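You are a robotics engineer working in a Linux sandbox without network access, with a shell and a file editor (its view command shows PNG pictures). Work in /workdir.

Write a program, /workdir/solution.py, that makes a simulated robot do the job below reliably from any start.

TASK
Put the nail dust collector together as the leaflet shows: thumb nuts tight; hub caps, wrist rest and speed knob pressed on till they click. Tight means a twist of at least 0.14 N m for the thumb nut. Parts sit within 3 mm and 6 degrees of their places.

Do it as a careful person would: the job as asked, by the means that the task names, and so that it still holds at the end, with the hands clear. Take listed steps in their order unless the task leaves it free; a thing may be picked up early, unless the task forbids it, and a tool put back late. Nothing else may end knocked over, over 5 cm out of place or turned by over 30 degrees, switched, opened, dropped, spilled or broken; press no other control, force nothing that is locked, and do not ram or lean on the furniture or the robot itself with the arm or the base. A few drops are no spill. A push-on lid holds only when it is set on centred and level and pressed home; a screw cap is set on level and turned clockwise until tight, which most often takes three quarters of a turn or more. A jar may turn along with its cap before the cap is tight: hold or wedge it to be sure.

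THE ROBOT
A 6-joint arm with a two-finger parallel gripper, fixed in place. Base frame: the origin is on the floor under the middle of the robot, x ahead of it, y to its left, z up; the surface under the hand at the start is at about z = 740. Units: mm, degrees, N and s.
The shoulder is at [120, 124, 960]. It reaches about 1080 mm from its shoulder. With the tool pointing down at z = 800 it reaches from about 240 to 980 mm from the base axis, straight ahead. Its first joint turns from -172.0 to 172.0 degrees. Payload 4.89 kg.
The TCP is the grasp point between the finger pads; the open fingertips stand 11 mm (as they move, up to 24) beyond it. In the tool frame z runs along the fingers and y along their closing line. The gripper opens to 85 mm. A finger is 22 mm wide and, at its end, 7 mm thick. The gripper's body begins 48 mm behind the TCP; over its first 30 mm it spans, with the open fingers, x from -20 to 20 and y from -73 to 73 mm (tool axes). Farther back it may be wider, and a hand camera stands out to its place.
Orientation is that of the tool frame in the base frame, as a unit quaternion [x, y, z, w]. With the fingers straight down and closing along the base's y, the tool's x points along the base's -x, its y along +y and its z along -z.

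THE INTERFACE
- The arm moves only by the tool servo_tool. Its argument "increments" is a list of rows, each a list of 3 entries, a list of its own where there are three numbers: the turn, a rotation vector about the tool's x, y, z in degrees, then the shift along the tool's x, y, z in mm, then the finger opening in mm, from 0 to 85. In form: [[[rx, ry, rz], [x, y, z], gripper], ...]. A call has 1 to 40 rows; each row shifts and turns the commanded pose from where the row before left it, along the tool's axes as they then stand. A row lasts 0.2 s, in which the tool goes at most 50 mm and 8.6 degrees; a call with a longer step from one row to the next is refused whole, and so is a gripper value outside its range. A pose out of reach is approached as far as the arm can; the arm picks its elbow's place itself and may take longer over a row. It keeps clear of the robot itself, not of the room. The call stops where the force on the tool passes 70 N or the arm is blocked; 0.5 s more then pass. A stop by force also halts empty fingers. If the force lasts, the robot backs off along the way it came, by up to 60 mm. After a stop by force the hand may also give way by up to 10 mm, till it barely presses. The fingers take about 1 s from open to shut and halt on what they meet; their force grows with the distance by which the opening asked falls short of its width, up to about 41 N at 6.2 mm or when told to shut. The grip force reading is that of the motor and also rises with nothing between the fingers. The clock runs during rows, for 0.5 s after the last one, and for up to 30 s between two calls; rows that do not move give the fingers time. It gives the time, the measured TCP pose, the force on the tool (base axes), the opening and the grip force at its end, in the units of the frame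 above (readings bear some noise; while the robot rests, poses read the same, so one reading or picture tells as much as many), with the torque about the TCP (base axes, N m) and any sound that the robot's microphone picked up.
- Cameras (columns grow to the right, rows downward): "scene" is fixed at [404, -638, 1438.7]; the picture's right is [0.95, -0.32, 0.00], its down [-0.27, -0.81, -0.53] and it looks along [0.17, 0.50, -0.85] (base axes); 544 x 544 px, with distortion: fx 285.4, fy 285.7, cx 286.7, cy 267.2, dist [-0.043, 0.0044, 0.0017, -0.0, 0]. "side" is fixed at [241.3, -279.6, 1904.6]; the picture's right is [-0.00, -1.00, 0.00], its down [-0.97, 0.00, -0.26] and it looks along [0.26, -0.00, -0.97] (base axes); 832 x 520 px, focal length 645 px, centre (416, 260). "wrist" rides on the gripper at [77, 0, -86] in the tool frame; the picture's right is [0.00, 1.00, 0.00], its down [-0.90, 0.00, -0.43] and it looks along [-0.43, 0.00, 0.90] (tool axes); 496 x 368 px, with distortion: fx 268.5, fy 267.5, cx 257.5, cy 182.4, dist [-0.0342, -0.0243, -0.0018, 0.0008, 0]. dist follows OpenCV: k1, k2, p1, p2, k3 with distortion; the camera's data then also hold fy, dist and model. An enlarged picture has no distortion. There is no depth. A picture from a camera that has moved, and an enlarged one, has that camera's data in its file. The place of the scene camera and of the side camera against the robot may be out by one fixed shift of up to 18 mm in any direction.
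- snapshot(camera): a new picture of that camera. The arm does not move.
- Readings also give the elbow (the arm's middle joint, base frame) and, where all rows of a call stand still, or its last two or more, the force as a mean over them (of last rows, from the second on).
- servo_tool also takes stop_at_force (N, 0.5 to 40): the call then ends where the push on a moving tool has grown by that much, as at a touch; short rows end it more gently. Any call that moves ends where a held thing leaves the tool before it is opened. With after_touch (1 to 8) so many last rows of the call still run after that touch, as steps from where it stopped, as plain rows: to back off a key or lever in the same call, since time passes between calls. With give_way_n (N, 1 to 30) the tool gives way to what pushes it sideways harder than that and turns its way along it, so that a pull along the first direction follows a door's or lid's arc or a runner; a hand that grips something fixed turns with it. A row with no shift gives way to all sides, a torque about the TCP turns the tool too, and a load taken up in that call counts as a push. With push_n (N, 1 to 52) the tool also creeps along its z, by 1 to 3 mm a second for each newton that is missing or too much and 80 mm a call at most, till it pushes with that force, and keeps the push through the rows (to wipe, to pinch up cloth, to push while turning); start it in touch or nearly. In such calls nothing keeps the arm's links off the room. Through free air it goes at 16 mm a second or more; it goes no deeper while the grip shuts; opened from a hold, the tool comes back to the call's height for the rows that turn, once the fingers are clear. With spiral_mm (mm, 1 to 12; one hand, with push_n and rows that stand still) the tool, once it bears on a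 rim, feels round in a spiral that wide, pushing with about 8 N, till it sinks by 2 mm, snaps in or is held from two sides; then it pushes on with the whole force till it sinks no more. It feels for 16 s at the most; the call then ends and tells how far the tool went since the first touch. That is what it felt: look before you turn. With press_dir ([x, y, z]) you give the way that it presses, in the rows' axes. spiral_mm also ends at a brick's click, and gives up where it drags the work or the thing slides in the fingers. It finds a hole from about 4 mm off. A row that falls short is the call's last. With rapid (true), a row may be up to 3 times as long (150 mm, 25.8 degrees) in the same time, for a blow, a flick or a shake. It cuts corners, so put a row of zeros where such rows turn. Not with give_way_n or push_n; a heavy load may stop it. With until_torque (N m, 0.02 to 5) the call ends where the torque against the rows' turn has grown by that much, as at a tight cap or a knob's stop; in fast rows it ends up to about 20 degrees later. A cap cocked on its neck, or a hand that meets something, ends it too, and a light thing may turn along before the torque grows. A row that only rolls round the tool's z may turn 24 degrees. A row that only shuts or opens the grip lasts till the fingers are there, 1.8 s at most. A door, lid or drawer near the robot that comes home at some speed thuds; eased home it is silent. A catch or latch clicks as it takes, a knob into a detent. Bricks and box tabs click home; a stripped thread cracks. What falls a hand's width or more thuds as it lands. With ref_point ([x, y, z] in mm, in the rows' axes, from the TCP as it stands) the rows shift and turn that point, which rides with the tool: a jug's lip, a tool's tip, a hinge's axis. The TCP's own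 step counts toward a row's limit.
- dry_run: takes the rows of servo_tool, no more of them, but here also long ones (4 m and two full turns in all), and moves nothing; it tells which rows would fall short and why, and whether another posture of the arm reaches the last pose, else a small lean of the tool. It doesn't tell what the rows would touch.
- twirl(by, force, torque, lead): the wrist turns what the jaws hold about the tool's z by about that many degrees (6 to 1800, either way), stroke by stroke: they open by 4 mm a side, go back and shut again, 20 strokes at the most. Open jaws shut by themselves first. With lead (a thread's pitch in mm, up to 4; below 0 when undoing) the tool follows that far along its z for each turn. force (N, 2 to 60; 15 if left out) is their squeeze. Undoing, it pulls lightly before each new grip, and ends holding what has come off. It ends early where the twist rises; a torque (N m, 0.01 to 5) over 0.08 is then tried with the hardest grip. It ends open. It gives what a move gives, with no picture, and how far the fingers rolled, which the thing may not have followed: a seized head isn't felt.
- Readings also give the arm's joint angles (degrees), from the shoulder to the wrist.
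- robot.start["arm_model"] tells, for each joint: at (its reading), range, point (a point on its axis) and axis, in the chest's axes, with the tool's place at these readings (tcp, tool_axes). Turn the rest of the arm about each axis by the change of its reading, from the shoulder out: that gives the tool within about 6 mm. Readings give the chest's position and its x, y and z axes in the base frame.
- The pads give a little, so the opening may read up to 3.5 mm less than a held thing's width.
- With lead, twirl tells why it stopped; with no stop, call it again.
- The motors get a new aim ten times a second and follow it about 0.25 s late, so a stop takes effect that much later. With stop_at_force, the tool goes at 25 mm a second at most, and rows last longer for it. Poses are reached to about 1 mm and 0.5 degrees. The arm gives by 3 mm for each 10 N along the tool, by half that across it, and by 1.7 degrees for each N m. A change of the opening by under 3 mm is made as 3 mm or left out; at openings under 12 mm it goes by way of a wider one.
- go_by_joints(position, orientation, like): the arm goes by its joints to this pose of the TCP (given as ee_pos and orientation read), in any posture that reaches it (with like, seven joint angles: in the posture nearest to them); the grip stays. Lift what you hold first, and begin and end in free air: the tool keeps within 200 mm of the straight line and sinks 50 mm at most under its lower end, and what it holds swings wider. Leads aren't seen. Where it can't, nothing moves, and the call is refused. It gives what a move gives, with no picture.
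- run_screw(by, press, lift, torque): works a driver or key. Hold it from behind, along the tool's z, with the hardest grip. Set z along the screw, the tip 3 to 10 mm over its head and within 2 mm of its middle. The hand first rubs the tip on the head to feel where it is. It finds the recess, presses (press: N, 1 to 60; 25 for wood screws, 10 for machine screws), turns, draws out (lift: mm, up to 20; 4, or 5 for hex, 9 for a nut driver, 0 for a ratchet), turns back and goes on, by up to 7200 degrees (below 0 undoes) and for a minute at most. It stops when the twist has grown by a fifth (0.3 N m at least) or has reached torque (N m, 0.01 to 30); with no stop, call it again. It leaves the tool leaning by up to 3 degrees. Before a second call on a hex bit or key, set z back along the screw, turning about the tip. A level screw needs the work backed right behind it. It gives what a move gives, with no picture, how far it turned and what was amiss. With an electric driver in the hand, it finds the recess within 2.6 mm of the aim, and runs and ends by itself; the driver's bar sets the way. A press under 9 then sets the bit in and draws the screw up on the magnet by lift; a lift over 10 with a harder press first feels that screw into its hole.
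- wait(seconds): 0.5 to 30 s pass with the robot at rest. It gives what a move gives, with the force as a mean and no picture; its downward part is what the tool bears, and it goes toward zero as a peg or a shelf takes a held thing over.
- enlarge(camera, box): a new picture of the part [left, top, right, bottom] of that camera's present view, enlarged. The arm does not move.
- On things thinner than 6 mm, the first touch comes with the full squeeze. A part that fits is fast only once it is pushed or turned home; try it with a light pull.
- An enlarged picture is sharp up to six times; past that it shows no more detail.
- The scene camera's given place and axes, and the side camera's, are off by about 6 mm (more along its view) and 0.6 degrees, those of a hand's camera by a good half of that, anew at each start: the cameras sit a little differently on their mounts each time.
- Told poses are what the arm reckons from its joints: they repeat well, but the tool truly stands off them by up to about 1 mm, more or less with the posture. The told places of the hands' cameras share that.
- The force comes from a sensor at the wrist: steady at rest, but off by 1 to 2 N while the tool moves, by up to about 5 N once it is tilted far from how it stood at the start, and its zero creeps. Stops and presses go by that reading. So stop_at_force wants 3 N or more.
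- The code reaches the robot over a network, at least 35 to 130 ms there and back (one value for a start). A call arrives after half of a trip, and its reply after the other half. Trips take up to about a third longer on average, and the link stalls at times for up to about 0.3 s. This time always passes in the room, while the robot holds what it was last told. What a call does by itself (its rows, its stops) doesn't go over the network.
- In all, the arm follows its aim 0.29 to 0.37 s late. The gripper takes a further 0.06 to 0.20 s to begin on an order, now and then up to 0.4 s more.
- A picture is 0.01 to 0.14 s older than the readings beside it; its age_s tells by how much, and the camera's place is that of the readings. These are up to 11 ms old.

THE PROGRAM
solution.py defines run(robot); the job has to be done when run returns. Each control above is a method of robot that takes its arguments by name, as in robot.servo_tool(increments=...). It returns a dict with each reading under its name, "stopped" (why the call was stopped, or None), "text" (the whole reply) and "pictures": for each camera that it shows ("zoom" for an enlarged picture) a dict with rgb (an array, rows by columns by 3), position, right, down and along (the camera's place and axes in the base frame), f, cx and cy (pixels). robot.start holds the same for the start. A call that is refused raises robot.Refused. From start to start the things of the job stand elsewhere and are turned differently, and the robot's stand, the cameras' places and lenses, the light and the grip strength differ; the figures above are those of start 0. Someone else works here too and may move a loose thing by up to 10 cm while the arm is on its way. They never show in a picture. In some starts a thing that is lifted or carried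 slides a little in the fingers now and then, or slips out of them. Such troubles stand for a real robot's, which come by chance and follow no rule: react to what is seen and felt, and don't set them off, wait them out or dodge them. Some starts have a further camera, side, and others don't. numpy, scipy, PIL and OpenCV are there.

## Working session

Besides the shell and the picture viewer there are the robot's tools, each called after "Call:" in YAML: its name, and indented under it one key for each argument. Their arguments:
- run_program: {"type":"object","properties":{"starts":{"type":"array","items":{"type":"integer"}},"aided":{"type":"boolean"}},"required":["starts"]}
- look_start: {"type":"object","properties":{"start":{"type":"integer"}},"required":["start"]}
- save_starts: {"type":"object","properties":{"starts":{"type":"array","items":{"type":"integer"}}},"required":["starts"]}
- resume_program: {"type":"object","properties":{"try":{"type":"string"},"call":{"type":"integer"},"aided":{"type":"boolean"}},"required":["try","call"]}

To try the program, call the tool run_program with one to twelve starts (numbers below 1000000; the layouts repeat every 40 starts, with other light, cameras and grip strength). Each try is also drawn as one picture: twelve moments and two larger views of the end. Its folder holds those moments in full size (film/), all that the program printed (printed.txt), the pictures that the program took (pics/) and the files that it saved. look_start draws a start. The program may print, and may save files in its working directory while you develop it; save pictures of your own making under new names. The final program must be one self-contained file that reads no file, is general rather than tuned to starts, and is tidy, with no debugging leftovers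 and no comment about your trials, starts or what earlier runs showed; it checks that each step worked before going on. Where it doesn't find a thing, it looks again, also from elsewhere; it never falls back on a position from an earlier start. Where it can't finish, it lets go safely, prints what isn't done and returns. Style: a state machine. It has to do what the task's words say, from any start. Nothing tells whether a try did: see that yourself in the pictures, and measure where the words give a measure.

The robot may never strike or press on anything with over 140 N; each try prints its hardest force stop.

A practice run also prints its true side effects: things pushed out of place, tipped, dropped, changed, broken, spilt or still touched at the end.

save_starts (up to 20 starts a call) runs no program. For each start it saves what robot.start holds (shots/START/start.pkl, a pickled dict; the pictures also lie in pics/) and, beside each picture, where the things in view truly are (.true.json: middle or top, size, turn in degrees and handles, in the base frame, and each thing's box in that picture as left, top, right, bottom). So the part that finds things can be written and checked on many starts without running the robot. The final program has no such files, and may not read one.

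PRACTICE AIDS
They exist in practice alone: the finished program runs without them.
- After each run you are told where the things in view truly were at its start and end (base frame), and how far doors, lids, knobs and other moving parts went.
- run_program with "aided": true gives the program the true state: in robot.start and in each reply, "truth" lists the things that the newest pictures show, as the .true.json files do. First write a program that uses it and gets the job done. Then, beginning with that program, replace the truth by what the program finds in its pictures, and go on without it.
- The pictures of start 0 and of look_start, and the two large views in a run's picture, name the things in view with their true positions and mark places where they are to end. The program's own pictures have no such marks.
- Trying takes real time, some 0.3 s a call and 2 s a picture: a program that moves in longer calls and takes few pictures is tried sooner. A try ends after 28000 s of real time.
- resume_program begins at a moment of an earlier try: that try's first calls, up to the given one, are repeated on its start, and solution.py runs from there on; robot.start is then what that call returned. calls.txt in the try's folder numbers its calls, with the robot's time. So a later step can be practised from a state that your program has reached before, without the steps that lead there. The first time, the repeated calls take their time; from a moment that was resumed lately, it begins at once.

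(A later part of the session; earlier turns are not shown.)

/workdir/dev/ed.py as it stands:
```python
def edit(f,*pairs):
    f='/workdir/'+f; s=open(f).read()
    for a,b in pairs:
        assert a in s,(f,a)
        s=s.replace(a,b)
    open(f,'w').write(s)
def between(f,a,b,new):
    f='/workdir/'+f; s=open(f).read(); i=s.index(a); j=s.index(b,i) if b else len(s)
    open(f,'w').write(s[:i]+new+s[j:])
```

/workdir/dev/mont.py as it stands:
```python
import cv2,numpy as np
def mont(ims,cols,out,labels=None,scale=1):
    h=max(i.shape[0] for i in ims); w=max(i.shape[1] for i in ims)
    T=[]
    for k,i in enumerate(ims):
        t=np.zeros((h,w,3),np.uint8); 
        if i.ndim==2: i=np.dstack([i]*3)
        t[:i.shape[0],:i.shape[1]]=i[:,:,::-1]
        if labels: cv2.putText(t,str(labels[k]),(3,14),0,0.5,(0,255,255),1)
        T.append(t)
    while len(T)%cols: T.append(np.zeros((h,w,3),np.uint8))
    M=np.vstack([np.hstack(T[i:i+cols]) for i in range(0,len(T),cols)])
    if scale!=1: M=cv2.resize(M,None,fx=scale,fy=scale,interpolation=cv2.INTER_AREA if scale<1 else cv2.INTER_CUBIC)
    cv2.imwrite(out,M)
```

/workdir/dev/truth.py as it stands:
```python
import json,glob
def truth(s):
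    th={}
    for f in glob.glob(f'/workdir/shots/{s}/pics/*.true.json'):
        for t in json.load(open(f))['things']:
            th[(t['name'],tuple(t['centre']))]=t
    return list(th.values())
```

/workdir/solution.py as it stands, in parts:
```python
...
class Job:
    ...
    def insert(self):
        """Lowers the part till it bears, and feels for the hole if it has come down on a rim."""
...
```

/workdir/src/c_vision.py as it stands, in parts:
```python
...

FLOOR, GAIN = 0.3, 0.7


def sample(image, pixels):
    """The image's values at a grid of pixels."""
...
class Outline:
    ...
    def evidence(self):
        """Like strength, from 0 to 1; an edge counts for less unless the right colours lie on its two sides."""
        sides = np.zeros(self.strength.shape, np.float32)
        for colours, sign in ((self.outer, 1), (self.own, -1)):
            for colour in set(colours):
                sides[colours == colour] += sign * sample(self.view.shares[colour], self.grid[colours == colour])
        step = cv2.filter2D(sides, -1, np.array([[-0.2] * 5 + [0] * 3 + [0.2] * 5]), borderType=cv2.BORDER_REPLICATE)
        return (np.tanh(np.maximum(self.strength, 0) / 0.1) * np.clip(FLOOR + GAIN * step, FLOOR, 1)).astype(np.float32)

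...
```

```bash
cd /workdir; cat src/g_job.py src/h_run.py; cat build.py
```

```text
# ---------------------------------------------------------------- the job

class Job:
    """The state machine. Each state does one step, checks it and returns the next state."""

    PATIENCE = 500
    RUN_DOWN = 1500
    PARALLAX = shift(x=-1.0)

    def __init__(self, robot):
        self.robot, self.arm, self.scene = robot, Arm(robot), Scene()
        self.eye, self.pilot = Eye(robot, self.arm), Pilot(self.arm, self.scene)
        self.scout = Scout(self.eye, self.pilot)
        self.slack, self.views = [], []
        self.part = self.grasp = self.setting = self.whereabouts = None
        self.patience, self.tries, self.regrasps = self.PATIENCE, 0, 0

    @property
    def seat(self):
        return self.scene.empty[0]

    def step(self, state):
        """Runs one state. Every step uses up some patience, and a setback more, so that the job always ends."""
        ending = state in (self.give_up, self.finish, self.report)
        if self.patience <= 0 and not ending:
            return self.give_up
        self.patience -= 1
        try:
            return state()
        except (Trouble, self.robot.Refused) as trouble:
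            print(f"{state.__name__}: {trouble}")
            if self.arm.load:
                self.whereabouts = self.arm.held.place
            if isinstance(trouble, Slip):
                self.arm.load = None
            self.patience -= 12
            return self.report if ending else self.recover

    # ---- finding things

    def survey(self):
        """Finds the leaflet's stand and the base."""
        scene, scout = self.scene, self.scout
        self.arm.set_fingers(85)
        self.pilot.rise(scout.HEIGHT - self.arm.pose[2, 3])
        scene.base, self.views = None, []
        for number in (0, 1):
            self.views += scout.overview(number)
            known, scene.leaflet = scene.leaflet, None
            scene.leaflet = scout.spot(LEAFLET, self.views, scout.TABLE, 0.07) or known
            scene.base = scout.spot(BASE, self.views, scout.TABLE) if scene.leaflet else None
            if scene.base:
                return self.calibrate
        raise Trouble("the base isn't to be seen")

    def calibrate(self):
        """Views the base from several sides, which tells both its place and how the camera sits."""
        scene = self.scene
        views = self.scout.circle(scene.base.place + 20 * UP, [scene.base], (320, 235))
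        others = scene.things(but=scene.base)
        base, scene.base = fit(views, scene.base, others, (12, 12, 0, 0, 0, 5))[0], None
        mount, base, quality = calibrate(views, base, others)
        if quality < 0.6:
            raise Trouble("the base isn't where it was seen")
        self.eye.mount, scene.base = mount, base
        for view in self.views:
            view.mount = mount
        scene.leaflet = fit(self.views, scene.leaflet, [base], (10, 10, 0, 0, 0, 2))[0]
        scene.surface.append(base.skin)
        return self.inventory

    def inventory(self):
        """Finds the loose parts."""
        scout = self.scout
        if not scout.take_stock(self.views, scout.TABLE):
            scout.take_stock(self.views + scout.overview(1), scout.TABLE)
        return self.choose

    def search(self):
        """Looks afresh round the place where the part was last known to be, then over the whole table."""
        scene, scout, views = self.scene, self.scout, []
        self.arm.set_fingers(85)
        if self.whereabouts is not None:
            place = np.r_[self.whereabouts[:2], TABLE_Z + 20]
            views = scout.circle(place)
            if self.setting is not None and self.refit_base(views) and self.book(views):
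                return self.choose
            scene.loose = [part for part in scene.loose if norm(part.place - place) > 130]
            if scout.take_stock(views, (place, 260)):
                return self.choose
        for number in (0, 1):
            views += scout.overview(number)
            scene.loose = []
            if scout.take_stock(views, scout.TABLE):
                break
        if not any(part.kind is self.seat.kind for part in scene.loose):
            raise Trouble(f"the {self.seat.kind.name} isn't to be seen")
        return self.choose

    def find_base(self):
        """Finds the base anew, after it has been moved."""
        scene, scout, old = self.scene, self.scout, self.scene.base
        assembly = scene.assembly()
        self.pilot.rise(max(0, TABLE_Z + 250 - self.arm.pose[2, 3]))
        views = scout.circle(old.place + 100 * UP)
        scene.base = None
        found = scout.spot(assembly, views, (old.place, 280))
        scene.base = Thing(BASE, found.pose) if found else old
        if not found:
            raise Trouble("the base isn't to be seen")
        return self.carry if self.arm.load else self.choose

    def refit_base(self, views, others=()):
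        """Corrects the pose of the base; tells whether it still is about where it was."""
        scene = self.scene
        for spread in ((3, 3, 0, 0, 0, 1.5), (12, 12, 0, 0, 0, 6)):
            base, quality = fit(views, scene.base, [*scene.things(but=scene.base), *others], spread)
            if quality > 0.5:
                scene.base = base
                return True
        return False

    # ---- taking a part

    def choose(self):
        """Takes the leaflet's next step; but first clears up parts that would be hard to get at later."""
        if self.slack and not (self.scene.empty and self.seat.kind is NUT):
            return self.revisit
        if not self.scene.empty:
            return self.finish
        parts = sorted(self.scene.loose, key=lambda part: self.arm.kinematics.polar(part.place)[0])
        due = (part for part in parts if part.kind is self.seat.kind)
        self.part = next(itertools.chain(filter(self.is_better_moved, parts), due), None)
        return self.locate if self.part else self.search

    def is_better_moved(self, part):
        if part.kind.radius > 45 or self.pilot.is_handy(part):
            return False
        grasp = self.way_to_take(part)
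        return bool(grasp) and self.pilot.free_spot(part, grasp.pose, grasp.width) is not None

    def suits(self, load, width):
        seat = self.seat
        return (load.kind is not seat.kind
                or self.pilot.best_setting(self.scene.on_base(seat).pose, load, width, seat.hover) is not None)

    def way_to_take(self, part):
        if self.slack and part.kind is self.slack[0].kind and self.slack[0].joint == "click":
            return self.pilot.best_press(part)
        return self.pilot.best_grasp(part, self.suits) or (part.kind is GRILLE and self.pilot.best_touch(part))

    def plan_grasp(self):
        self.grasp = self.way_to_take(self.part)
        if not self.grasp:
            raise Trouble(f"the {self.part.kind.name} can't be reached")
        return self.grasp

    def stand_over(self, grasp):
        things = self.scene.things()
        inward = -heading(self.arm.kinematics.polar(grasp.pose[:3, 3])[1])
        stands = [shift(*(up * UP + nearer * inward)) @ grasp.pose @ shift(z=-back)
                  for nearer in (0, 15, 30) for back, up in ((100, 0), (70, 40), (40, 70), (70, 0))]
        self.pilot.travel(max(stands, key=lambda pose: min(15, self.pilot.room(pose, things))))

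    def locate(self):
        """Looks at the part from close by."""
        part, kind = self.part, self.part.kind
        self.whereabouts = part.place
        grasp = self.plan_grasp()
        self.stand_over(grasp)
        self.arm.set_fingers(grasp.opening)
        views, others = [self.eye.look([part], 14)], self.scene.things(but=part)
        spread = (12, 12, 0, 0, 0, min(kind.period / 2, 12 if kind.radius > 45 else 45))
        found, quality = fit(views, part, others, spread, shift(*part.place))
        if quality < 0.5 or likeness(views, found, others)[0] < 0.35:
            raise Trouble(f"the {kind.name} isn't where it was seen")
        part.pose = found.pose
        grasp = self.plan_grasp()
        if grasp.opening != self.arm.opening:
            self.arm.set_fingers(grasp.opening)
        self.pilot.travel(grasp.above)
        return self.pick if grasp.width else self.draw_near

    def draw_near(self):
        """Presses on the slats of a grille that is too far off to be grasped, and draws it nearer."""
        arm, pull = self.arm, self.pilot.best_pull(self.part, self.grasp.pose)
        arm.slide(shift(z=-3) @ self.grasp.pose, stride=3, stop_at_force=5)
        arm.slide(shift(*pull) @ arm.aim, stride=4, push_n=15, press_dir=(-arm.aim[2, :3]).tolist())
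        self.pilot.rise(120)
        self.whereabouts = self.part.place + pull
        self.patience -= 12
        return self.search

    def pick(self):
        arm, part, grasp = self.arm, self.part, self.grasp
        if arm.slide(grasp.pose, stride=3, stop_at_force=6):
            raise Trouble(f"the fingers met something on their way to the {part.kind.name}")
        arm.set_fingers(max(0, grasp.width - 10))
        if not arm.is_gripping or arm.gap > grasp.width + 4:
            raise Trouble(f"the fingers didn't close on the {part.kind.name}")
        between = arm.pose @ shift(y=-apply(inv(arm.pose), part.place)[1]) @ inv(arm.pose) @ part.pose
        frame = flat(*between[:3, 3], yaw_of(arm.pose))
        spread = (3, 1, 0, 0, 0, 6 if part.kind.period else 0)
        found, quality = fit([self.eye.look([part], 6)], Thing(part.kind, between), self.scene.things(but=part),
                             spread, frame)
        if quality < 0.4:
            raise Trouble(f"the {part.kind.name} doesn't sit well in the fingers")
        self.scene.loose.remove(part)
        arm.load, self.tries = Thing(part.kind, inv(arm.pose) @ found.pose), 0
        self.pilot.rise(20)
        return self.set_down if grasp.lean or part.kind is not self.seat.kind else self.carry

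    def set_down(self):
        """Sets the part down where it can be taken afresh with upright fingers."""
        arm = self.arm
        tool = self.pilot.free_spot(arm.held, arm.pose, self.grasp.width)
        if tool is None:
            raise Trouble(f"there is no room to set the {arm.load.kind.name} down")
        self.pilot.travel(shift(z=20) @ tool)
        arm.slide(shift(z=-2) @ tool, stride=2, stop_at_force=4)
        self.part = Thing(arm.load.kind, flat(*arm.held.place[:2], TABLE_Z, yaw_of(arm.held.pose)))
        self.let_go(12)
        self.scene.loose.append(self.part)
        self.regrasps += 1
        if self.regrasps % 8 == 0:
            raise Trouble(f"the {self.part.kind.name} can't be held as it has to be")
        return self.choose

    def let_go(self, spare):
        arm = self.arm
        arm.load = None
        if arm.opening < self.grasp.width + spare:
            arm.set_fingers(max(14, self.grasp.width + spare))
        arm.slide(arm.pose @ shift(z=-self.grasp.approach), stride=8)

    # ---- fitting a part

    def tool_at(self, height):
        """The pose of the tool that holds the part this far over its seat."""
        return self.scene.base.pose @ shift(z=height) @ self.setting @ inv(self.arm.load.pose) @ self.PARALLAX

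    def height(self):
        """How far the held part is over its seat."""
        return self.arm.held.place[2] - TABLE_Z - self.seat.pose[2, 3]

    def carry(self):
        seat = self.seat
        target = self.pilot.best_setting(self.scene.on_base(seat).pose, self.arm.load, self.grasp.width, seat.hover)
        if target is None:
            raise Trouble(f"the hand has no room at the place of the {self.seat.kind.name}")
        self.setting = inv(self.scene.base.pose) @ target
        self.pilot.travel(self.tool_at(self.seat.hover))
        return self.align

    def refit_load(self, view):
        """Corrects the pose of the part in the hand, in which it may have slid or swung."""
        arm, held, things = self.arm, self.arm.held, self.scene.things()
        frame = arm.pose @ shift(z=tip_length(arm.gap) - 5)
        best, quality = fit([view], held, things, (0.4, 0.4, 1, 0.2, 0.3, 0.6 if held.kind.period else 0), frame)
        for spread in ((0.7, 0.7, 7, 0.3, 0.5, 1), (4, 1, 7, 1, 12, 2)):
            if quality < 0.85:
                other, better = fit([view], held, things, spread, frame)
                if better > quality + 0.1:
                    best, quality = other, better
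        if quality < 0.4:
            raise Trouble(f"the {held.kind.name} has moved in the fingers")
        arm.load = Thing(held.kind, inv(arm.pose) @ best.pose)

    def align(self):
        """Finds how the part sits in the hand, and where the base is now."""
        near = self.eye.look([self.arm.held, self.scene.on_base(self.seat)], 8)
        self.refit_load(near)
        if not self.refit_base([self.eye.look(), near], [self.arm.held]):
            self.tries += 1
            return self.find_base if self.tries < 3 else self.recover
        return self.insert

    def insert(self):
        """Lowers the part till it bears, and feels for the hole if it has come down on a rim."""
        arm, seat = self.arm, self.seat
        arm.heard = ""
        arm.slide(self.tool_at(seat.hover))
        if not arm.slide(self.tool_at(seat.guide + 5), stride=5, stop_at_force=5):
            arm.slide(self.tool_at(-3), stride=1.5, stop_at_force=5)
        if self.height() > seat.entered and seat.joint == "click":
            arm.push(10)
        if self.height() > seat.entered:
            arm.push(10, spiral_mm=4)
        if self.height() > seat.entered or self.height() < -2.3:
            self.refit_load(self.eye.look([arm.held], 8))
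        if self.height() > seat.entered or self.height() < -2.3:
            self.pilot.rise(seat.hover - self.height())
            self.tries += 1
            if self.tries > 1:
                raise Trouble(f"the {seat.kind.name} doesn't go in")
            return self.align
        return {"loose": self.release, "click": self.press, "thread": self.screw}[seat.joint]

    def press(self):
        """Brings a part that has wandered back over its seat, and presses it on."""
        arm = self.arm
        aside = (arm.pose - self.tool_at(self.height()))[:3, 3]
        if norm(aside) > 1.5:
            arm.slide(shift(*(unit(aside) - aside)) @ arm.pose, stride=1.5)
        if not arm.has_clicked:
            arm.push(30)
        return self.release

    def screw(self):
        """Runs the nut most of the way down; a single tight nut would lever the grille up."""
        self.arm.load, left, tight = None, self.RUN_DOWN, False
        while left > 30 and not tight:
            angle, tight = self.arm.twirl(min(left, 750))
            left -= max(angle, 100)
        return self.release

    def release(self):
        self.part = Thing(self.seat.kind, self.scene.base.pose @ self.setting)
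        self.whereabouts = self.part.place
        self.let_go(8)
        return self.check

    def check(self):
        """Looks whether the part sits in its place."""
        near = self.eye.look([self.part], 12)
        if not (self.refit_base([self.eye.look(), near], [self.part]) and self.book([near])):
            raise Trouble(f"the {self.seat.kind.name} doesn't sit in its place")
        return self.choose

    def book(self, views):
        """Counts the seat as filled if the views show its part in it; tells whether they do."""
        scene, seat, kind = self.scene, self.seat, self.seat.kind
        rise = 3 if seat.joint == "thread" else 0
        due = Thing(kind, scene.base.pose @ shift(z=rise) @ self.setting)
        for play in (1, 3):
            spread = (play, play, play + rise / 2, play, play, 26 if kind is ROTOR else min(2, kind.period))
            found, quality = fit(views, due, scene.things(), spread)
            off = steps_of(inv(due.pose) @ found.pose)
            if quality > 0.5 and norm(off[:3]) < 3.5 and norm(off[3:5]) < 5:
                seat.pose = seat.pose @ turn(z=yaw_of(inv(scene.base.pose) @ found.pose))
                scene.filled.append(scene.empty.pop(0))
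                if seat.joint == "thread" or seat.joint == "click" and not self.arm.has_clicked:
                    self.slack.append(seat)
                self.whereabouts, self.setting, self.regrasps = None, None, 0
                return True
        return False

    # ---- making parts fast

    def revisit(self):
        """Goes to a part that is in its place but isn't fast yet."""
        seat = self.slack[0]
        self.part = self.scene.on_base(seat)
        self.stand_over(self.plan_grasp())
        if not self.refit_base([self.eye.look()]):
            return self.find_base
        self.part = self.scene.on_base(seat)
        grasp = self.plan_grasp()
        self.arm.set_fingers(grasp.opening)
        self.pilot.travel(grasp.above)
        return self.tighten if seat.joint == "thread" else self.press_home

    def press_home(self):
        """Presses on top of a part with shut fingers, till it clicks or plainly is home already."""
        arm, touch = self.arm, self.grasp
        arm.heard = ""
        arm.slide(shift(z=-3) @ touch.pose, stride=2, stop_at_force=5)
        for force in (30, 45):
            if not arm.has_clicked:
                arm.push(force)
        height = arm.pose[2, 3] - touch.pose[2, 3]
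        arm.slide(touch.above, stride=8)
        if not arm.has_clicked and height > 1.5:
            raise Trouble(f"the {self.part.kind.name} doesn't click")
        self.slack.pop(0)
        return self.choose

    def tighten(self):
        """Tightens a nut. The nuts take turns crosswise till none of them gives any more."""
        arm, seat, grasp = self.arm, self.slack[0], self.grasp
        if arm.slide(shift(z=1) @ grasp.pose, stride=3, stop_at_force=6):
            raise Trouble("the fingers met something on their way to a thumb nut")
        turned, tight = 0, False
        while not tight and turned < 3000:
            angle, tight = arm.twirl(750)
            turned += max(angle, 0 if tight else 100)
        self.let_go(8)
        if not tight:
            raise Trouble("a thumb nut doesn't get tight")
        self.slack = self.slack[1:] + ([seat] if turned > 90 else [])
        return self.choose

    # ---- setbacks, and the end

    def recover(self):
        """Gets the hand clear after a step has failed."""
        arm = self.arm
        if arm.load:
            self.pilot.rise(40)
            return self.set_down
        arm.set_fingers(min(85, arm.gap + 8))
        self.pilot.rise(max(10, TABLE_Z + 200 - arm.pose[2, 3]))
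        return self.search if self.scene.base else self.survey

    def give_up(self):
        if self.arm.load:
            self.pilot.rise(40)
            self.set_down()
        return self.finish

    def finish(self):
        self.pilot.rise(max(10, TABLE_Z + 300 - self.arm.pose[2, 3]))
        return self.report

    def report(self):
        left = ["tighten a thumb nut"] * len(self.slack) + [f"fit the {seat.kind.name}" for seat in self.scene.empty]
        print("Not done: " + ", ".join(left) if left else "The dust collector is put together.")


def run(robot):
    job = Job(robot)
    state = job.survey
    while state:
        state = job.step(state)
"""build.py final | dev [--truth] [--resume RUN CALL [STATE]] [--stop EXPR]"""
import sys,glob,pickle,zlib,base64
a=sys.argv[1:]; src=''.join(open(f).read() for f in sorted(glob.glob('/workdir/src/[a-g]_*.py')))
if a[0]=='final': out=src+open('/workdir/src/h_run.py').read()
else:
    res=''
    if '--resume' in a:
        i=a.index('--resume'); P=pickle.load(open(glob.glob('/workdir/runs/%s_*/points.pkl'%a[i+1])[0],'rb'))
        k=[k for k in P if k[0]==int(a[i+2]) and (len(a)<i+4 or a[i+3].startswith('--') or k[1]==a[i+3])][0]; print('resume',k)
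        res=base64.b64encode(zlib.compress(pickle.dumps(P[k]))).decode()
    stop='lambda job,state: '+a[a.index('--stop')+1] if '--stop' in a else 'None'
    out=src+open('/workdir/dev/harness.py').read()+'RESUME=%r\nSETBACKS=%s\nSTOP=%s\n'%(res,a[a.index('--setbacks')+1] if '--setbacks' in a else 24,stop)+open('/workdir/dev/devrun.py').read()
    if '--extra' in a: out+=open(a[a.index('--extra')+1]).read()
open('/workdir/solution.py','w').write(out); compile(out,'solution.py','exec'); print('built',len(out.split('\n')),'lines')
```

```bash
cd /workdir; cat dev/harness.py dev/devrun.py; echo ------; cat dev/lib.py; echo -----; cat tmp/drop.py; cat tmp/x3.py
```

```text
# ================= development harness (not part of the final program)
import pickle, base64, zlib, time, traceback
NAMES={'dust collector base':'BASE','fan motor':'MOTOR','fan rotor':'ROTOR','fan duct':'DUCT','pleated filter':'FILTER','grille':'GRILLE','hub cap':'CAP','thumb nut':'NUT','wrist rest':'REST','speed knob':'KNOB'}
def truth_things(T):
    return [Thing(globals()[NAMES[t['name']]],flat(t['centre'][0],t['centre'][1],t['foot_top_z'][0],t['yaw'])) for t in T if t['name'] in NAMES]
KINDS={k.name:k for k in list(globals().values()) if isinstance(k,Kind)}
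def _kind(name,gap=None): return KINDS[name] if name!='hand' else hand_kind(gap)
def fmt(p): return '(%.1f %.1f %.1f yaw %.1f tilt %.1f)'%(*p[:3,3],yaw_of(p),tilt_of(p))
def pack(x):
    """objects -> plain data"""
    if isinstance(x,Kind): return ('K',x.name,next((g for g,k in _hands.items() if k is x),None))
    if isinstance(x,(Thing,Seat,Grasp,View)): return ('O',type(x).__name__,id(x),{k:pack(v) for k,v in vars(x).items() if k not in('tones','shares','clear')})
    if isinstance(x,list): return [pack(v) for v in x]
    if isinstance(x,dict): return {k:pack(v) for k,v in x.items()}
    return x
def unpack(x,memo):
    if isinstance(x,tuple) and x and isinstance(x[0],str) and x[0]=='K': return _kind(x[1],x[2])
    if isinstance(x,tuple) and x and isinstance(x[0],str) and x[0]=='O':
        if x[2] not in memo:
            o=object.__new__(globals()[x[1]]); memo[x[2]]=o; o.__dict__.update({k:unpack(v,memo) for k,v in x[3].items()})
            if x[1]=='View' and 'table' not in vars(o): o.table=table_colour(hues_of(o.rgb))
            if x[1]=='View' and 'hand' in vars(o): o.hiding=[Thing(o.hand.kind,o.told@inv(CAMERA))]
        return memo[x[2]]
    if isinstance(x,list): return [unpack(v,memo) for v in x]
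    if isinstance(x,dict): return {k:unpack(v,memo) for k,v in x.items()}
    return x
def overlay(view,thing,others,scale=1):
    im=cv2.resize(view.rgb,None,fx=scale,fy=scale,interpolation=cv2.INTER_CUBIC).copy()
    o=Outline(view,thing,others,0.6)
    if o.count:
        off,found=o.edges(); ok=found&(abs(off)<0.9+0.2/o.pixel)
        for p,k in zip(view.project(o.points),ok): cv2.circle(im,tuple(int(round(a)) for a in (p+.5)*scale-.5),1,(255,255,0) if k else (255,0,255),-1)
    return im
class Spy:
    def __init__(s,robot,n=0):
        s._r=robot; s.start=robot.start; s.Refused=robot.Refused; s.n=n; s.truth=robot.start.get('truth',[]); s.seen=list(s.truth); s.verbose=False; s.history=[]; s.job=None
    def __getattr__(s,name):
        def call(**kw):
            r=getattr(s._r,name)(**kw); s.n+=1
            if r.get('pictures') and 'truth' in r: s.truth=r['truth']; s.seen+=r['truth']; s.history.append((s.n,r['truth']))
            opts={k:v for k,v in kw.items() if k not in('increments','camera','box')}
            if 'ee_pos' in r and (opts or r['stopped'] or r.get('heard') or s.verbose):
                extra={k:v for k,v in r.items() if k not in STD and 'joints allow' not in k and not k.startswith('stopped')}
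                j=s.job
                if j and j.arm.load and j.scene.empty:
                    P=shift(*r['ee_pos']); P[:3,:3]=Rotation.from_quat(r['orientation']).as_matrix(); extra['h']=round(float((P@j.arm.load.pose)[2,3]-TABLE_Z-j.seat.pose[2,3]),1)
                print('   #%d %s %s z=%.1f F=%s T=%s gap=%.1f stop=%s %s'%(s.n,name,opts,r['ee_pos'][2],list(map(float,r['contact_force'])),list(map(float,r['torque'])),r['finger_gap'],(r['stopped'] or '').split('; the commanded')[0].replace('the force on the tool changed by as much as was asked','TOUCH').replace('stopped in ',''),extra))
                if name=='twirl' and s.verbose: s.text=r['text']; print('      TEXT',' | '.join(l for l in r['text'].split('\n') if l.split(':')[0] not in STD and not l.startswith('truth'))[:500])
            return r
        return call
STD={'time','ee_pos','orientation','contact_force','torque','finger_gap','grip_force','joint angles','elbow','chest position','chest axes','stopped','text','pictures','truth','mean force'}
FITS=[]; SPY=[None]
_fit=fit
def logged_fit(views,thing,others,spread,frame=None):
    t0=time.time(); t,q=_fit(views,thing,others,spread,frame); spy=SPY[0]
    c=[x for x in spy.truth if NAMES.get(x['name']) and globals()[NAMES[x['name']]] is t.kind]; tr=''
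    if c:
        mid=apply(t.pose,(0,0,t.kind.height/2)); x=min(c,key=lambda x:norm(mid-x['centre'])); tr='err %s yaw %.1f truetilt %s'%((mid-x['centre']).round(1),wrap(yaw_of(t.pose)-x['yaw'],t.kind.period) if t.kind.period else 0,x['tilt'])
    if SPY[1] not in('survey','inventory','search'): print('   fit%d %s %s q=%.2f moved %s %s %.2fs'%(len(FITS),t.kind.name,fmt(t.pose),q,steps_of(inv(thing.pose)@t.pose).round(1),tr,time.time()-t0))
    if SPY[1] not in('survey','inventory','search'): FITS.append(pack(dict(views=list(views),thing=thing,others=list(others),spread=spread,frame=frame,result=t,q=q,truth=spy.truth,call=spy.n,state=SPY[1] if len(SPY)>1 else '')))
    return t,q
def save_state(job):
    return pack(dict(job={k:v for k,v in vars(job).items() if k not in('arm','scene','eye','pilot','scout','robot','views')},scene=dict(vars(job.scene)),mount=job.eye.mount,load=job.arm.load,opening=job.arm.opening,aim=job.arm.aim))
def load_state(job,d):
    d=unpack(d,{}); vars(job).update(d['job']); vars(job.scene).update(d['scene']); job.eye.mount=d['mount']; job.arm.load=d['load']; job.arm.opening=d['opening']; job.arm.aim=d['aim']

def truth_line(spy,kind):
    return ['%s c=%s yaw=%s tilt=%s'%(x['name'],x['centre'],x['yaw'],x['tilt']) for x in spy.truth if NAMES.get(x['name']) and globals()[NAMES[x['name']]].name==kind.name]
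def run(robot):
    global fit,print
    import builtins; log=open('log.txt','w',buffering=1); print=lambda *a: builtins.print(*a,file=log)
    fit=logged_fit
    blob=pickle.loads(zlib.decompress(base64.b64decode(RESUME))) if RESUME else None
    spy=Spy(robot,blob['call'] if blob else 0); SPY[:]=[spy,'']
    if blob: spy.start=dict(blob['start'],**{k:v for k,v in robot.start.items() if k!='pictures'}); spy.start.update(blob['readings'])
    job=Job(spy); state=job.survey
    if blob: load_state(job,blob['state']); state=getattr(job,blob['next'])
    p=robot.start if not blob else blob['start']
    small=dict(p,pictures={'wrist':dict(p['pictures']['wrist'],rgb=np.zeros_like(p['pictures']['wrist']['rgb'])+(np.exp(inv(HUES)@job.eye.lens.table)-12).round().astype(np.uint8))}); small.pop('truth',None); small.pop('text',None)
    points={}; t0=time.time(); setbacks=0; searches=[]
    take=job.scout.take_stock
    def take_stock(views,patch):
        seats=job.scene.empty
        before=pack(dict(views=list(views),patch=patch,scene=dict(vars(job.scene)),todo=list(seats),call=spy.n,truth=spy.seen[-150:],whereabouts=job.whereabouts))
        r=take(views,patch); searches.append(before)
        print('   stock',r,len(job.scene.loose),'of',len(seats)); return r
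    job.scout.take_stock=take_stock
    try:
        while state:
            SPY[1]=state.__name__
            points[spy.n,state.__name__]=dict(call=spy.n,next=state.__name__,state=save_state(job),start=small,readings={k:v for k,v in job.arm.reply.items() if k not in('truth','text','pictures')})
            print('#%d %s %s t=%.0f real=%.0f'%(spy.n,state.__name__,job.scene.empty[0].kind.name if job.scene.empty else '',job.arm.reply['time'],time.time()-t0), 'height %.1f'%job.height() if job.arm.load and state.__name__ in('press','screw','release') else '', 'lean %d'%job.grasp.lean if state.__name__=='set_down' else '')
            setbacks+=state.__name__=='recover'
            if STOP and STOP(job,state): break
            if setbacks>SETBACKS or time.time()-t0>2700: print('DEV ABORT'); break
            spy.job=job
            state=job.step(state)
    except Exception: print(traceback.format_exc()); builtins.print(traceback.format_exc()[-300:])
    builtins.print('END #%d'%spy.n,SPY[1],'left',len(job.scene.empty),'setbacks',setbacks)
    pickle.dump(points,open('points.pkl','wb')); pickle.dump(FITS,open('fits.pkl','wb')); pickle.dump(searches,open('searches.pkl','wb')); pickle.dump(spy.history,open('history.pkl','wb'))
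------
import sys,glob; sys.path.insert(0,'/workdir/dev')
for f in sorted(glob.glob('/workdir/src/[a-g]_*.py'))+['/workdir/dev/harness.py']: exec(compile(open(f).read(),f,'exec'))
from mont import mont
def rundir(r): r=str(r).split(":"); return glob.glob("/workdir/runs/%03d_start%s"%(int(r[0]),r[1] if len(r)>1 else "*"))[0]
def loadfits(r): return [unpack(f,{}) for f in pickle.load(open(rundir(r)+'/fits.pkl','rb'))]
import json
def loadview(p,mount=None,gap=85):
    d=json.load(open(p.replace('.png','.json'))); d['rgb']=cv2.imread(p)[:,:,::-1].copy(); v=View(d,np.eye(4) if mount is None else mount,table_colour(hues_of(cv2.imread(p.rsplit('/',1)[0]+'/000_wrist.png')[:,:,::-1].copy()))); v.hiding=[Thing(hand_kind(gap),v.told@inv(CAMERA))]; return v
def surveyviews(d): return [loadview(p) for p in sorted(glob.glob(d+'/pics/*_wrist.png'))[1:7]]
-----

DROPS=[]
def do_drop(job):
    import random
    arm,seat=job.arm,job.seat; kind=arm.load.kind; rng=random.Random(int(abs(arm.pose[0,3]*1000)))
    target=job.pilot.best_setting(job.scene.on_base(seat).pose,arm.load,job.grasp.width,seat.hover); job.setting=inv(job.scene.base.pose)@target
    send=arm.send
    def cut(rows,**o):
        k=int(len(rows)*rng.uniform(.35,.9)); rows=rows[:k]+[[r[0],r[1],job.grasp.width+8] for r in rows[k:k+4]]; load=arm.load; arm.load=None; arm.opening=job.grasp.width+8
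        send(rows); job.whereabouts=(arm.pose@load.pose)[:3,3]
    arm.send=cut
    try: job.pilot.travel(job.tool_at(seat.hover))
    finally: del arm.send
    job.setting=None
def drop_and_record(job):
    arm=job.arm; kind=arm.load.kind; spy=job.robot; do_drop(job)
    job.pilot.rise(max(10,TABLE_Z+200-arm.pose[2,3])); arm.set_fingers(85)
    place=np.r_[job.whereabouts[:2],TABLE_Z+20]; n=len(spy.seen); views=job.scout.circle(place)
    known=job.scene.things(); T=[t for t in spy.seen[n:] if NAMES.get(t['name']) and globals()[NAMES[t['name']]] is kind]
    new=[t for t in T[::-1] if not any(k.kind is kind and norm(apply(k.pose,(0,0,kind.height/2))-t['centre'])<8 for k in known) and not any(norm(np.subtract(d['centre'],t['centre']))<6 for d in DROPS)]
    if not new: print('DROP',kind.name,'from',job.whereabouts.round(),'NOT SEEN'); return
    t=new[0]; DROPS.append(t); c=np.array(t['centre']); ball=Thing(Kind('x',[box(*[(-kind.radius,kind.radius)]*2,(-kind.height/2-3,kind.height/2+3),'hand')],0),shift(*c))
    zoom=job.scout.circle(c,[ball])
    print('DROP',kind.name,'from',(job.whereabouts-(0,0,740)).round(),'on base',apply(inv(job.scene.base.pose),job.whereabouts).round(),'->',apply(inv(job.scene.base.pose),c).round(),'tilt',t['tilt'],'foot',t['foot_top_z'],'went %.0f'%norm(c[:2]-place[:2]))
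    pickle.dump(pack(dict(kind=kind,views=views,zoom=zoom,scene=dict(vars(job.scene)),truth=t,place=place,others=list(DROPS[:-1]))),open('drop%d.pkl'%len(DROPS),'wb'))
_carry=Job.carry; _init=Job.__init__; _let=Job.let_go
def init(s,robot):
    _init(s,robot); S=s.scene.empty; s.plan=[(S[i],d) for i,d in PLAN]; s.full=S
_inv=Job.inventory
def inventory(s):
    r=_inv(s); s.scene.empty=[a for a,d in s.plan]; s.dropping={id(a) for a,d in s.plan if d}; return r
def carry(s):
    if id(s.seat) not in s.dropping: return _carry(s)
    drop_and_record(s); s.scene.empty.pop(0); return s.choose
def let_go(s,spare):
    s.robot.verbose=s.arm.load is not None and s.arm.load.kind in(REST,KNOB); _let(s,spare); s.robot.verbose=False
Job.__init__=init; Job.inventory=inventory; Job.carry=carry; Job.let_go=let_go; Job.is_better_moved=lambda s,p:False

DROPS=[]
def do_drop(job):
    import random
    arm,seat=job.arm,job.seat; kind=arm.load.kind; rng=random.Random(int(abs(arm.pose[0,3]*1000)))
    target=job.pilot.best_setting(job.scene.on_base(seat).pose,arm.load,job.grasp.width,seat.hover); job.setting=inv(job.scene.base.pose)@target
    send=arm.send
    def cut(rows,**o):
        k=int(len(rows)*rng.uniform(.35,.9)); rows=rows[:k]+[[r[0],r[1],job.grasp.width+8] for r in rows[k:k+4]]; load=arm.load; arm.load=None; arm.opening=job.grasp.width+8
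        send(rows); job.whereabouts=(arm.pose@load.pose)[:3,3]
    arm.send=cut
    try: job.pilot.travel(job.tool_at(seat.hover))
    finally: del arm.send
    job.setting=None
def drop_and_record(job):
    arm=job.arm; kind=arm.load.kind; spy=job.robot; do_drop(job)
    job.pilot.rise(max(10,TABLE_Z+200-arm.pose[2,3])); arm.set_fingers(85)
    place=np.r_[job.whereabouts[:2],TABLE_Z+20]; n=len(spy.seen); views=job.scout.circle(place)
    known=job.scene.things(); T=[t for t in spy.seen[n:] if NAMES.get(t['name']) and globals()[NAMES[t['name']]] is kind]
    new=[t for t in T[::-1] if not any(k.kind is kind and norm(apply(k.pose,(0,0,kind.height/2))-t['centre'])<8 for k in known) and not any(norm(np.subtract(d['centre'],t['centre']))<6 for d in DROPS)]
    if not new: print('DROP',kind.name,'from',job.whereabouts.round(),'NOT SEEN'); return
    t=new[0]; DROPS.append(t); c=np.array(t['centre']); ball=Thing(Kind('x',[box(*[(-kind.radius,kind.radius)]*2,(-kind.height/2-3,kind.height/2+3),'hand')],0),shift(*c))
    zoom=job.scout.circle(c,[ball])
    print('DROP',kind.name,'from',(job.whereabouts-(0,0,740)).round(),'on base',apply(inv(job.scene.base.pose),job.whereabouts).round(),'->',apply(inv(job.scene.base.pose),c).round(),'tilt',t['tilt'],'foot',t['foot_top_z'],'went %.0f'%norm(c[:2]-place[:2]))
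    pickle.dump(pack(dict(kind=kind,views=views,zoom=zoom,scene=dict(vars(job.scene)),truth=t,place=place,others=list(DROPS[:-1]))),open('drop%d.pkl'%len(DROPS),'wb'))
_carry=Job.carry; _init=Job.__init__; _let=Job.let_go
def init(s,robot):
    _init(s,robot); S=s.scene.empty; s.plan=[(S[i],d) for i,d in PLAN]; s.full=S
_inv=Job.inventory
def inventory(s):
    r=_inv(s); s.scene.empty=[a for a,d in s.plan]; s.dropping={id(a) for a,d in s.plan if d}; return r
def carry(s):
    if id(s.seat) not in s.dropping: return _carry(s)
    drop_and_record(s); s.scene.empty.pop(0); return s.choose
def let_go(s,spare):
    s.robot.verbose=s.arm.load is not None and s.arm.load.kind in(REST,KNOB); _let(s,spare); s.robot.verbose=False
Job.__init__=init; Job.inventory=inventory; Job.carry=carry; Job.let_go=let_go; Job.is_better_moved=lambda s,p:False
PLAN=[(6,0),(7,0),(8,0),(13,0),(14,0),(9,1),(10,1),(11,1),(12,1),(4,1),(5,1)]
```

```bash
cd /workdir; cat dev/short.py dev/evalfit.py dev/refit.py; echo ----; cat dev/mock.py | head -80
```

```text
"""short.py RUN [from_call [to_call]]: compact log"""
import sys,glob,re
r=sys.argv[1].split(':'); d=glob.glob("/workdir/runs/%03d_start%s"%(int(r[0]),r[1] if len(r)>1 else "*"))[0]
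a=int(sys.argv[2]) if len(sys.argv)>2 else 0; b=int(sys.argv[3]) if len(sys.argv)>3 else 1e9; n=0; out=''
for l in open(d+'/log.txt'):
    l=l.rstrip(); m=re.match(r' *#(\d+)',l)
    if m: n=int(m.group(1))
    if not a<=n<=b: continue
    if l.startswith('#'):
        w=l.split(); 
        if w[1] in('choose','tighten'): out+='\n'+' '.join(w[:-1]).replace('choose ','')
        else: out+=' |'+w[1]+(' '+' '.join(w[-2:]) if w[-2] in('height','lean') else '')
    elif l.startswith('   fit'):
        m=re.match(r' *fit(\d+) (.*?) \(.*q=(\S+) moved \[(.*?)\] (err \[(.*?)\] yaw (\S+) truetilt (\S+))?',l); mv=[float(x) for x in m.group(4).split()]
        out+=' f%s%s q%s'%(m.group(1),'B' if m.group(2)=='base' else '',m.group(3)[1:] if m.group(3)[0]=='0' else '1')+(' mv[%s]'%' '.join('%g'%x for x in mv) if max(map(abs,mv[:5]))>1.9 else '')
        if m.group(5):
            e=[float(x) for x in m.group(6).split()]
            if max(map(abs,e))>2 or abs(float(m.group(7)))>2 or m.group(8)!='0': out+=' ERR[%s y%s t%s]'%(' '.join('%g'%x for x in e),m.group(7),m.group(8))
    elif l.startswith('   #'):
        m=re.match(r" *#(\d+) (\w+) (\{.*?\}) z=(\S+) F=(\[.*?\]) T=(\[.*?\]) gap=(\S+) stop=(.*?) ?(\{.*\})$",l); o=eval(m.group(3)); x=eval(m.group(9))
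        if m.group(2)=='twirl': out+=' tw%.0f%s'%(x['fingers rolled'],'T' if 'torque asked' in m.group(8) else '('+m.group(8)+')' if m.group(8) and 'about' not in m.group(8) else '')+(' HEARD '+str(x['heard']) if x.get('heard') else '')
        elif m.group(8) or x.get('heard') or 'push_n' in o:
            out+=' <%s%s h%s%s>'%('push%s '%o['push_n']+('spiral ' if 'spiral_mm' in o else '') if 'push_n' in o else '',re.sub(r'row \d+: ','',m.group(8))[:60],x.get('h',''),' '+str(x['heard']) if x.get('heard') else '')
    else: out+='\n  !! '+l.strip()[:150]
print(out)
"""evalfit.py STATE[,STATE] KIND[,KIND]|all RUNS : refits logged fits from perturbed starts"""
exec(open('/workdir/dev/lib.py').read())
import collections,multiprocessing
if len(sys.argv)>4: exec(open(sys.argv[4]).read())
states=sys.argv[1].split(','); kinds=sys.argv[2].split(',')
def work(d):
    out=[]; rng=np.random.default_rng(1); seen=set()
    for i,f in enumerate(pickle.load(open(d+'/fits.pkl','rb'))):
        name=f['thing'][3]['kind'][1]
        if f['state'] not in states or not(kinds==['all'] or name.split()[-1] in kinds) or (f['call'],name) in seen: continue
        seen.add((f['call'],name)); f=unpack(f,{}); k=f['thing'].kind
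        c=[x for x in f['truth'] if NAMES.get(x['name']) and globals()[NAMES[x['name']]] is k]
        if not c: continue
        x=min(c,key=lambda x:norm(f['thing'].place[:2]-x['centre'][:2]))
        if norm(f['thing'].place[:2]-x['centre'][:2])>9 or x['tilt']>1: continue
        sp=np.array(f['spread'],float)
        for rep in range(2):
            fr=f['frame'] if f['frame'] is not None else f['thing'].pose
            dp=fr@nudge(rng.uniform(-.5,.5,6)*sp*[1,1,0,0,0,.5]*rep)@inv(fr)
            t,q=fit(f['views'],Thing(k,dp@f['thing'].pose),f['others'],sp,dp@fr)
            out.append((f['state'],name,norm(apply(t.pose,(0,0,k.height/2))[:2]-x['centre'][:2]),q,d[-11:].replace('_start',':'),i))
    return out
ds=[d for r in sys.argv[3].split(',') for d in sorted(glob.glob('/workdir/runs/%03d_*'%int(r))) if glob.glob(d+'/fits.pkl')]
R=collections.defaultdict(list)
for o in multiprocessing.Pool(2).map(work,ds,1):
    for r in o: R[r[:2]].append(r[2:])
for k in sorted(R):
    e=np.array([r[0] for r in R[k]]); q=np.array([r[1] for r in R[k]])
    print(k,len(e),'med %.2f'%np.median(e),'bad',(e>2.7).sum(),'q med %.2f min %.2f'%(np.median(q),q.min()),sorted({'%s/%d:%.0f'%(r[2][1:].lstrip('0'),r[3],r[0]) for r in R[k] if r[0]>2.7})[:6])
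"""refit.py RUN:START/IDX ... : refits and shows"""
exec(open('/workdir/dev/lib.py').read())
ims=[];L=[];C={}
for a in sys.argv[1:]:
    r,i=a.split('/')
    if r not in C: C[r]=pickle.load(open(rundir(r)+'/fits.pkl','rb'))
    f=unpack(C[r][int(i)],{}); t,q=fit(f['views'],f['thing'],f['others'],f['spread'],f['frame'])
    c=[x for x in f['truth'] if NAMES.get(x['name']) and globals()[NAMES[x['name']]].name==t.kind.name]; mid=apply(t.pose,(0,0,t.kind.height/2))
    e=min((mid-x['centre'] for x in c),key=norm).round(1) if c else ''
    for v in f['views'][:2]: ims.append(overlay(v,t,f['others'])); L.append('%s %s q=%.2f %s'%(a,f['state'],q,e))
mont(ims,4 if len(ims)!=6 else 3,'/workdir/tmp/a.png',labels=L,scale=1)
----
"""planning-only mock: perfect arm, perfect sight"""
exec(open('/workdir/dev/lib.py').read())
from truth import truth
LF=pickle.load(open('/workdir/tmp/leaflets.pkl','rb'))
class Mock:
    class Refused(Exception): pass
    def __init__(s,n):
        s.start=pickle.load(open('/workdir/shots/%d/start.pkl'%n,'rb')); s.r={k:v for k,v in s.start.items()}; s.t=0; s.job=None
        s.pose=shift(*s.r['ee_pos']); s.pose[:3,:3]=Rotation.from_quat(s.r['orientation']).as_matrix(); s.gap=85; s.least=99
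    def reply(s,**kw):
        sol=s.job.arm.kinematics.solve(s.pose); j=list(np.insert(sol[0],2,0)) if sol else s.r['joint angles']
        s.r=dict(s.r,ee_pos=s.pose[:3,3].tolist(),orientation=Rotation.from_matrix(s.pose[:3,:3]).as_quat().tolist(),finger_gap=s.gap,stopped=None,time=s.t,heard='snap'); s.r['joint angles']=j; s.r.update(kw); return s.r
    def servo_tool(s,increments,**kw):
        for rot,tr,g in increments:
            if norm(tr)>50 or norm(rot)>8.6: raise Exception('long row %s %s'%(rot,tr))
            s.pose=s.pose@nudge([*tr,*rot]); s.t+=.2
            if not s.job.arm.kinematics.solve(s.pose): s.bad.add(s.state)
        if s.state=='insert' and s.job.arm.load: s.pose[2,3]=max(s.pose[2,3],s.job.tool_at(0)[2,3])
        s.gap=max(g,s.job.grasp.width) if s.job.grasp and (s.job.arm.load or s.state=='pick') else g; s.t+=.6
        return s.reply()
    def twirl(s,by,**kw):
        s.gap=30; s.t+=by/16
        return s.reply(**{'fingers rolled':by if s.state=='screw' else 20,'stopped':None if s.state=='screw' else 'torque asked'})
    def snapshot(s,**kw): return {'pictures':{'wrist':s.start['pictures']['wrist'],'zoom':s.start['pictures']['wrist']}}
    enlarge=snapshot
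fit=lambda views,thing,others,spread,frame=None:(thing,1.0)
likeness=lambda *a:(1,1)
calibrate=lambda views,base,others:(np.eye(4),base,1.0)
def go(n,change=None):
    m=Mock(n); job=Job(m); m.job=job; m.bad=set(); T=truth_things(truth(n))
    b=[t for t in T if t.kind is BASE][0]
    if n in LF: L=LF[n]
    else: L=flat(max(t.skin[:,0].max() for t in T if abs(t.place[1]-b.place[1])<230)+12,b.place[1],740)
    T.append(Thing(LEAFLET,L))
    if change: change(T)
    def spot(kind,views,patch,least=0):
        c=[t for t in T if t.kind is kind]
        if c: T.remove(c[0]); return c[0]
    def search():
        if m.last=='draw_near': job.part.pose=shift(*(job.whereabouts-job.part.place))@job.part.pose; notes.append('drag lean %d r %.0f'%(job.grasp.lean,job.arm.kinematics.polar(job.part.place)[0])); return job.choose
        raise Trouble('search')
    job.search=search; m.state=''
    job.scout.spot=spot; state=job.survey; notes=[]; t0=time.time(); slow=(0,'')
    scan=job.scout.scan
    def sc(poses,things=()):
        v=scan(poses,things); return v
    job.scout.scan=sc
    while state:
        m.last=m.state; m.state=state.__name__; t1=time.time()
        if m.state=='set_down': notes.append('%s lean %d w%d'%(job.part.kind.name.split()[-1],job.grasp.lean,job.grasp.width))
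        if m.state in('report','recover'): break
        state=job.step(state); slow=max(slow,(round(time.time()-t1,1),m.state))
    print(n,len(T),'left',len(job.scene.empty),'t=%.0f cpu %.0f'%(m.t,time.time()-t0),slow,notes,m.bad or '',flush=True)
if __name__=='__main__':
    for n in map(int,sys.argv[1:]): go(n)
```

```bash
cd /workdir; python - <<'E'
import sys; sys.path.insert(0,'/workdir/dev')
from ed import *
edit('/workdir/src/c_vision.py',("FLOOR, GAIN = 0.3, 0.7\n\n\n",""),
("        return (np.tanh(np.maximum(self.strength, 0) / 0.1) * np.clip(FLOOR + GAIN * step, FLOOR, 1)).astype(np.float32)",
 "        return (np.tanh(np.maximum(self.strength, 0) / 0.1) * (0.3 + 0.7 * np.clip(step, 0, 1))).astype(np.float32)"))
E
python build.py final; cp solution.py tmp/final_v2.py
```

```text
built 1579 linesTraceback (most recent call last):
  File "<stdin>", line 3, in <module>
  File "/workdir/dev/ed.py", line 2, in edit
    f='/workdir/'+f; s=open(f).read()
                       ~~~~^^^
FileNotFoundError: [Errno 2] No such file or directory: '/workdir//workdir/src/c_vision.py'
```

Call:
run_program:
  starts: [59]

```text
start 59: the program ran to its end; ended at 1379 s after 378 calls; force stops 0; side effects: none; picture: runs/019_start59/film.png
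truly, at the start (base frame, mm): dust collector base middle [568.0, -327.0, 794.0], turned -91.0 degrees; fan motor middle [363.0, -416.0, 766.0], turned -55.0 degrees; fan rotor middle [494.0, -527.0, 749.0], turned -138.0 degrees; fan motor middle [383.0, -550.0, 766.0], turned -111.0 degrees; fan rotor middle [455.0, -727.0, 749.0], turned -61.0 degrees; fan duct middle [674.0, 60.0, 781.0], turned 119.0 degrees; pleated filter middle [514.0, -51.0, 751.0], turned 90.0 degrees; grille middle [646.0, -694.0, 748.0], turned -82.0 degrees; hub cap middle [709.0, -411.0, 746.0], turned -65.0 degrees; hub cap middle [433.0, -647.0, 746.0], turned 49.0 degrees; thumb nut middle [434.0, -297.0, 746.0], turned -47.0 degrees; thumb nut middle [641.0, -153.0, 746.0], turned -158.0 degrees; thumb nut middle [699.0, -474.0, 746.0], turned -49.0 degrees; thumb nut middle [707.0, -331.0, 746.0], turned -118.0 degrees; wrist rest middle [374.0, -153.0, 767.0], turned -149.0 degrees; speed knob middle [408.0, -483.0, 748.0], turned 27.0 degrees
truly, at the end (base frame, mm): dust collector base middle [566.0, -325.0, 794.0], turned -90.0 degrees; fan motor middle [593.0, -372.0, 778.0], turned -1.0 degrees; fan rotor middle [593.0, -372.0, 787.0], turned -123.0 degrees; fan motor middle [594.0, -280.0, 778.0], turned -90.0 degrees; fan rotor middle [594.0, -280.0, 787.0], turned -34.0 degrees; fan duct middle [593.0, -325.0, 793.0], turned 90.0 degrees; pleated filter middle [593.0, -326.0, 823.0], turned 89.0 degrees; grille middle [593.0, -326.0, 843.0], turned -91.0 degrees; hub cap middle [594.0, -280.0, 803.0], turned -67.0 degrees; hub cap middle [593.0, -372.0, 803.0], turned 74.0 degrees; thumb nut middle [625.0, -435.0, 844.0], turned -121.0 degrees; thumb nut middle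 [562.0, -216.0, 844.0], turned 57.0 degrees; thumb nut middle [561.0, -434.0, 844.0], turned -92.0 degrees; thumb nut middle [626.0, -217.0, 844.0], turned -160.0 degrees; wrist rest middle [506.0, -300.0, 801.0], turned -90.0 degrees; speed knob middle [505.0, -413.0, 782.0], turned 9.0 degrees
The dust collector is put together.
```

```bash
cd /workdir; python - <<'E'
import sys; sys.path.insert(0,'/workdir/dev')
from ed import *
edit('src/c_vision.py',("FLOOR, GAIN = 0.3, 0.7\n\n\n",""),
("        return (np.tanh(np.maximum(self.strength, 0) / 0.1) * np.clip(FLOOR + GAIN * step, FLOOR, 1)).astype(np.float32)",
 "        return (np.tanh(np.maximum(self.strength, 0) / 0.1) * (0.3 + 0.7 * np.clip(step, 0, 1))).astype(np.float32)"))
E
for d in runs/01[0-8]_*; do [ -f $d/log.txt ] && grep -H -E "^[a-z_]+: " $d/log.txt | grep -v Traceback | cut -c6-150 | sed 's/\/log.txt//' | head -8; done; ls runs | wc -l
```

```text
014_start21:calibrate: the base isn't where it was seen
014_start21:survey: the base isn't to be seen
014_start21:calibrate: the base isn't where it was seen
014_start21:calibrate: the base isn't where it was seen
014_start21:calibrate: the base isn't where it was seen
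014_start21:survey: the base isn't to be seen
014_start21:calibrate: the base isn't where it was seen
016_start19:check: the hub cap doesn't sit in its place
016_start19:insert: the hub cap doesn't go in
016_start19:insert: the hub cap doesn't go in
016_start19:insert: the hub cap doesn't go in
016_start19:insert: the hub cap doesn't go in
016_start19:insert: the hub cap doesn't go in
016_start19:insert: the hub cap doesn't go in
016_start21:check: the fan motor doesn't sit in its place
016_start21:search: the fan motor isn't to be seen
016_start21:search: the fan motor isn't to be seen
016_start21:search: the fan motor isn't to be seen
016_start21:search: the fan motor isn't to be seen
016_start21:search: the fan motor isn't to be seen
016_start21:search: the fan motor isn't to be seen
016_start29:pick: the fingers didn't close on the wrist rest
016_start7:carry: the speed knob slipped out of the fingers
017_start43:pick: the fan motor slipped out of the fingers
017_start43:carry: the fan rotor slipped out of the fingers
017_start44:pick: the fingers didn't close on the fan rotor
017_start45:pick: the fingers didn't close on the thumb nut
017_start46:check: the speed knob doesn't sit in its place
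017_start46:pick: the wrist rest slipped out of the fingers
017_start48:locate: the fan rotor isn't where it was seen
017_start49:check: the speed knob doesn't sit in its place
017_start51:pick: the fingers didn't close on the fan rotor
017_start53:pick: the fingers didn't close on the fan rotor
017_start53:locate: the arm was stopped on its way (stopped in row 3: the held thing left the tool; the commanded pose is now the measure
018_start51:pick: the fingers didn't close on the filter
018_start54:carry: the filter slipped out of the fingers
018_start54:search: the filter isn't to be seen
018_start54:search: the filter isn't to be seen
018_start54:search: the filter isn't to be seen
018_start55:align: the fan duct has moved in the fingers
018_start55:pick: the thumb nut doesn't sit well in the fingers
018_start55:pick: the thumb nut doesn't sit well in the fingers
018_start55:pick: the thumb nut doesn't sit well in the fingers
018_start57:find_base: the base isn't to be seen
018_start58:insert: the grille doesn't go in
58
```

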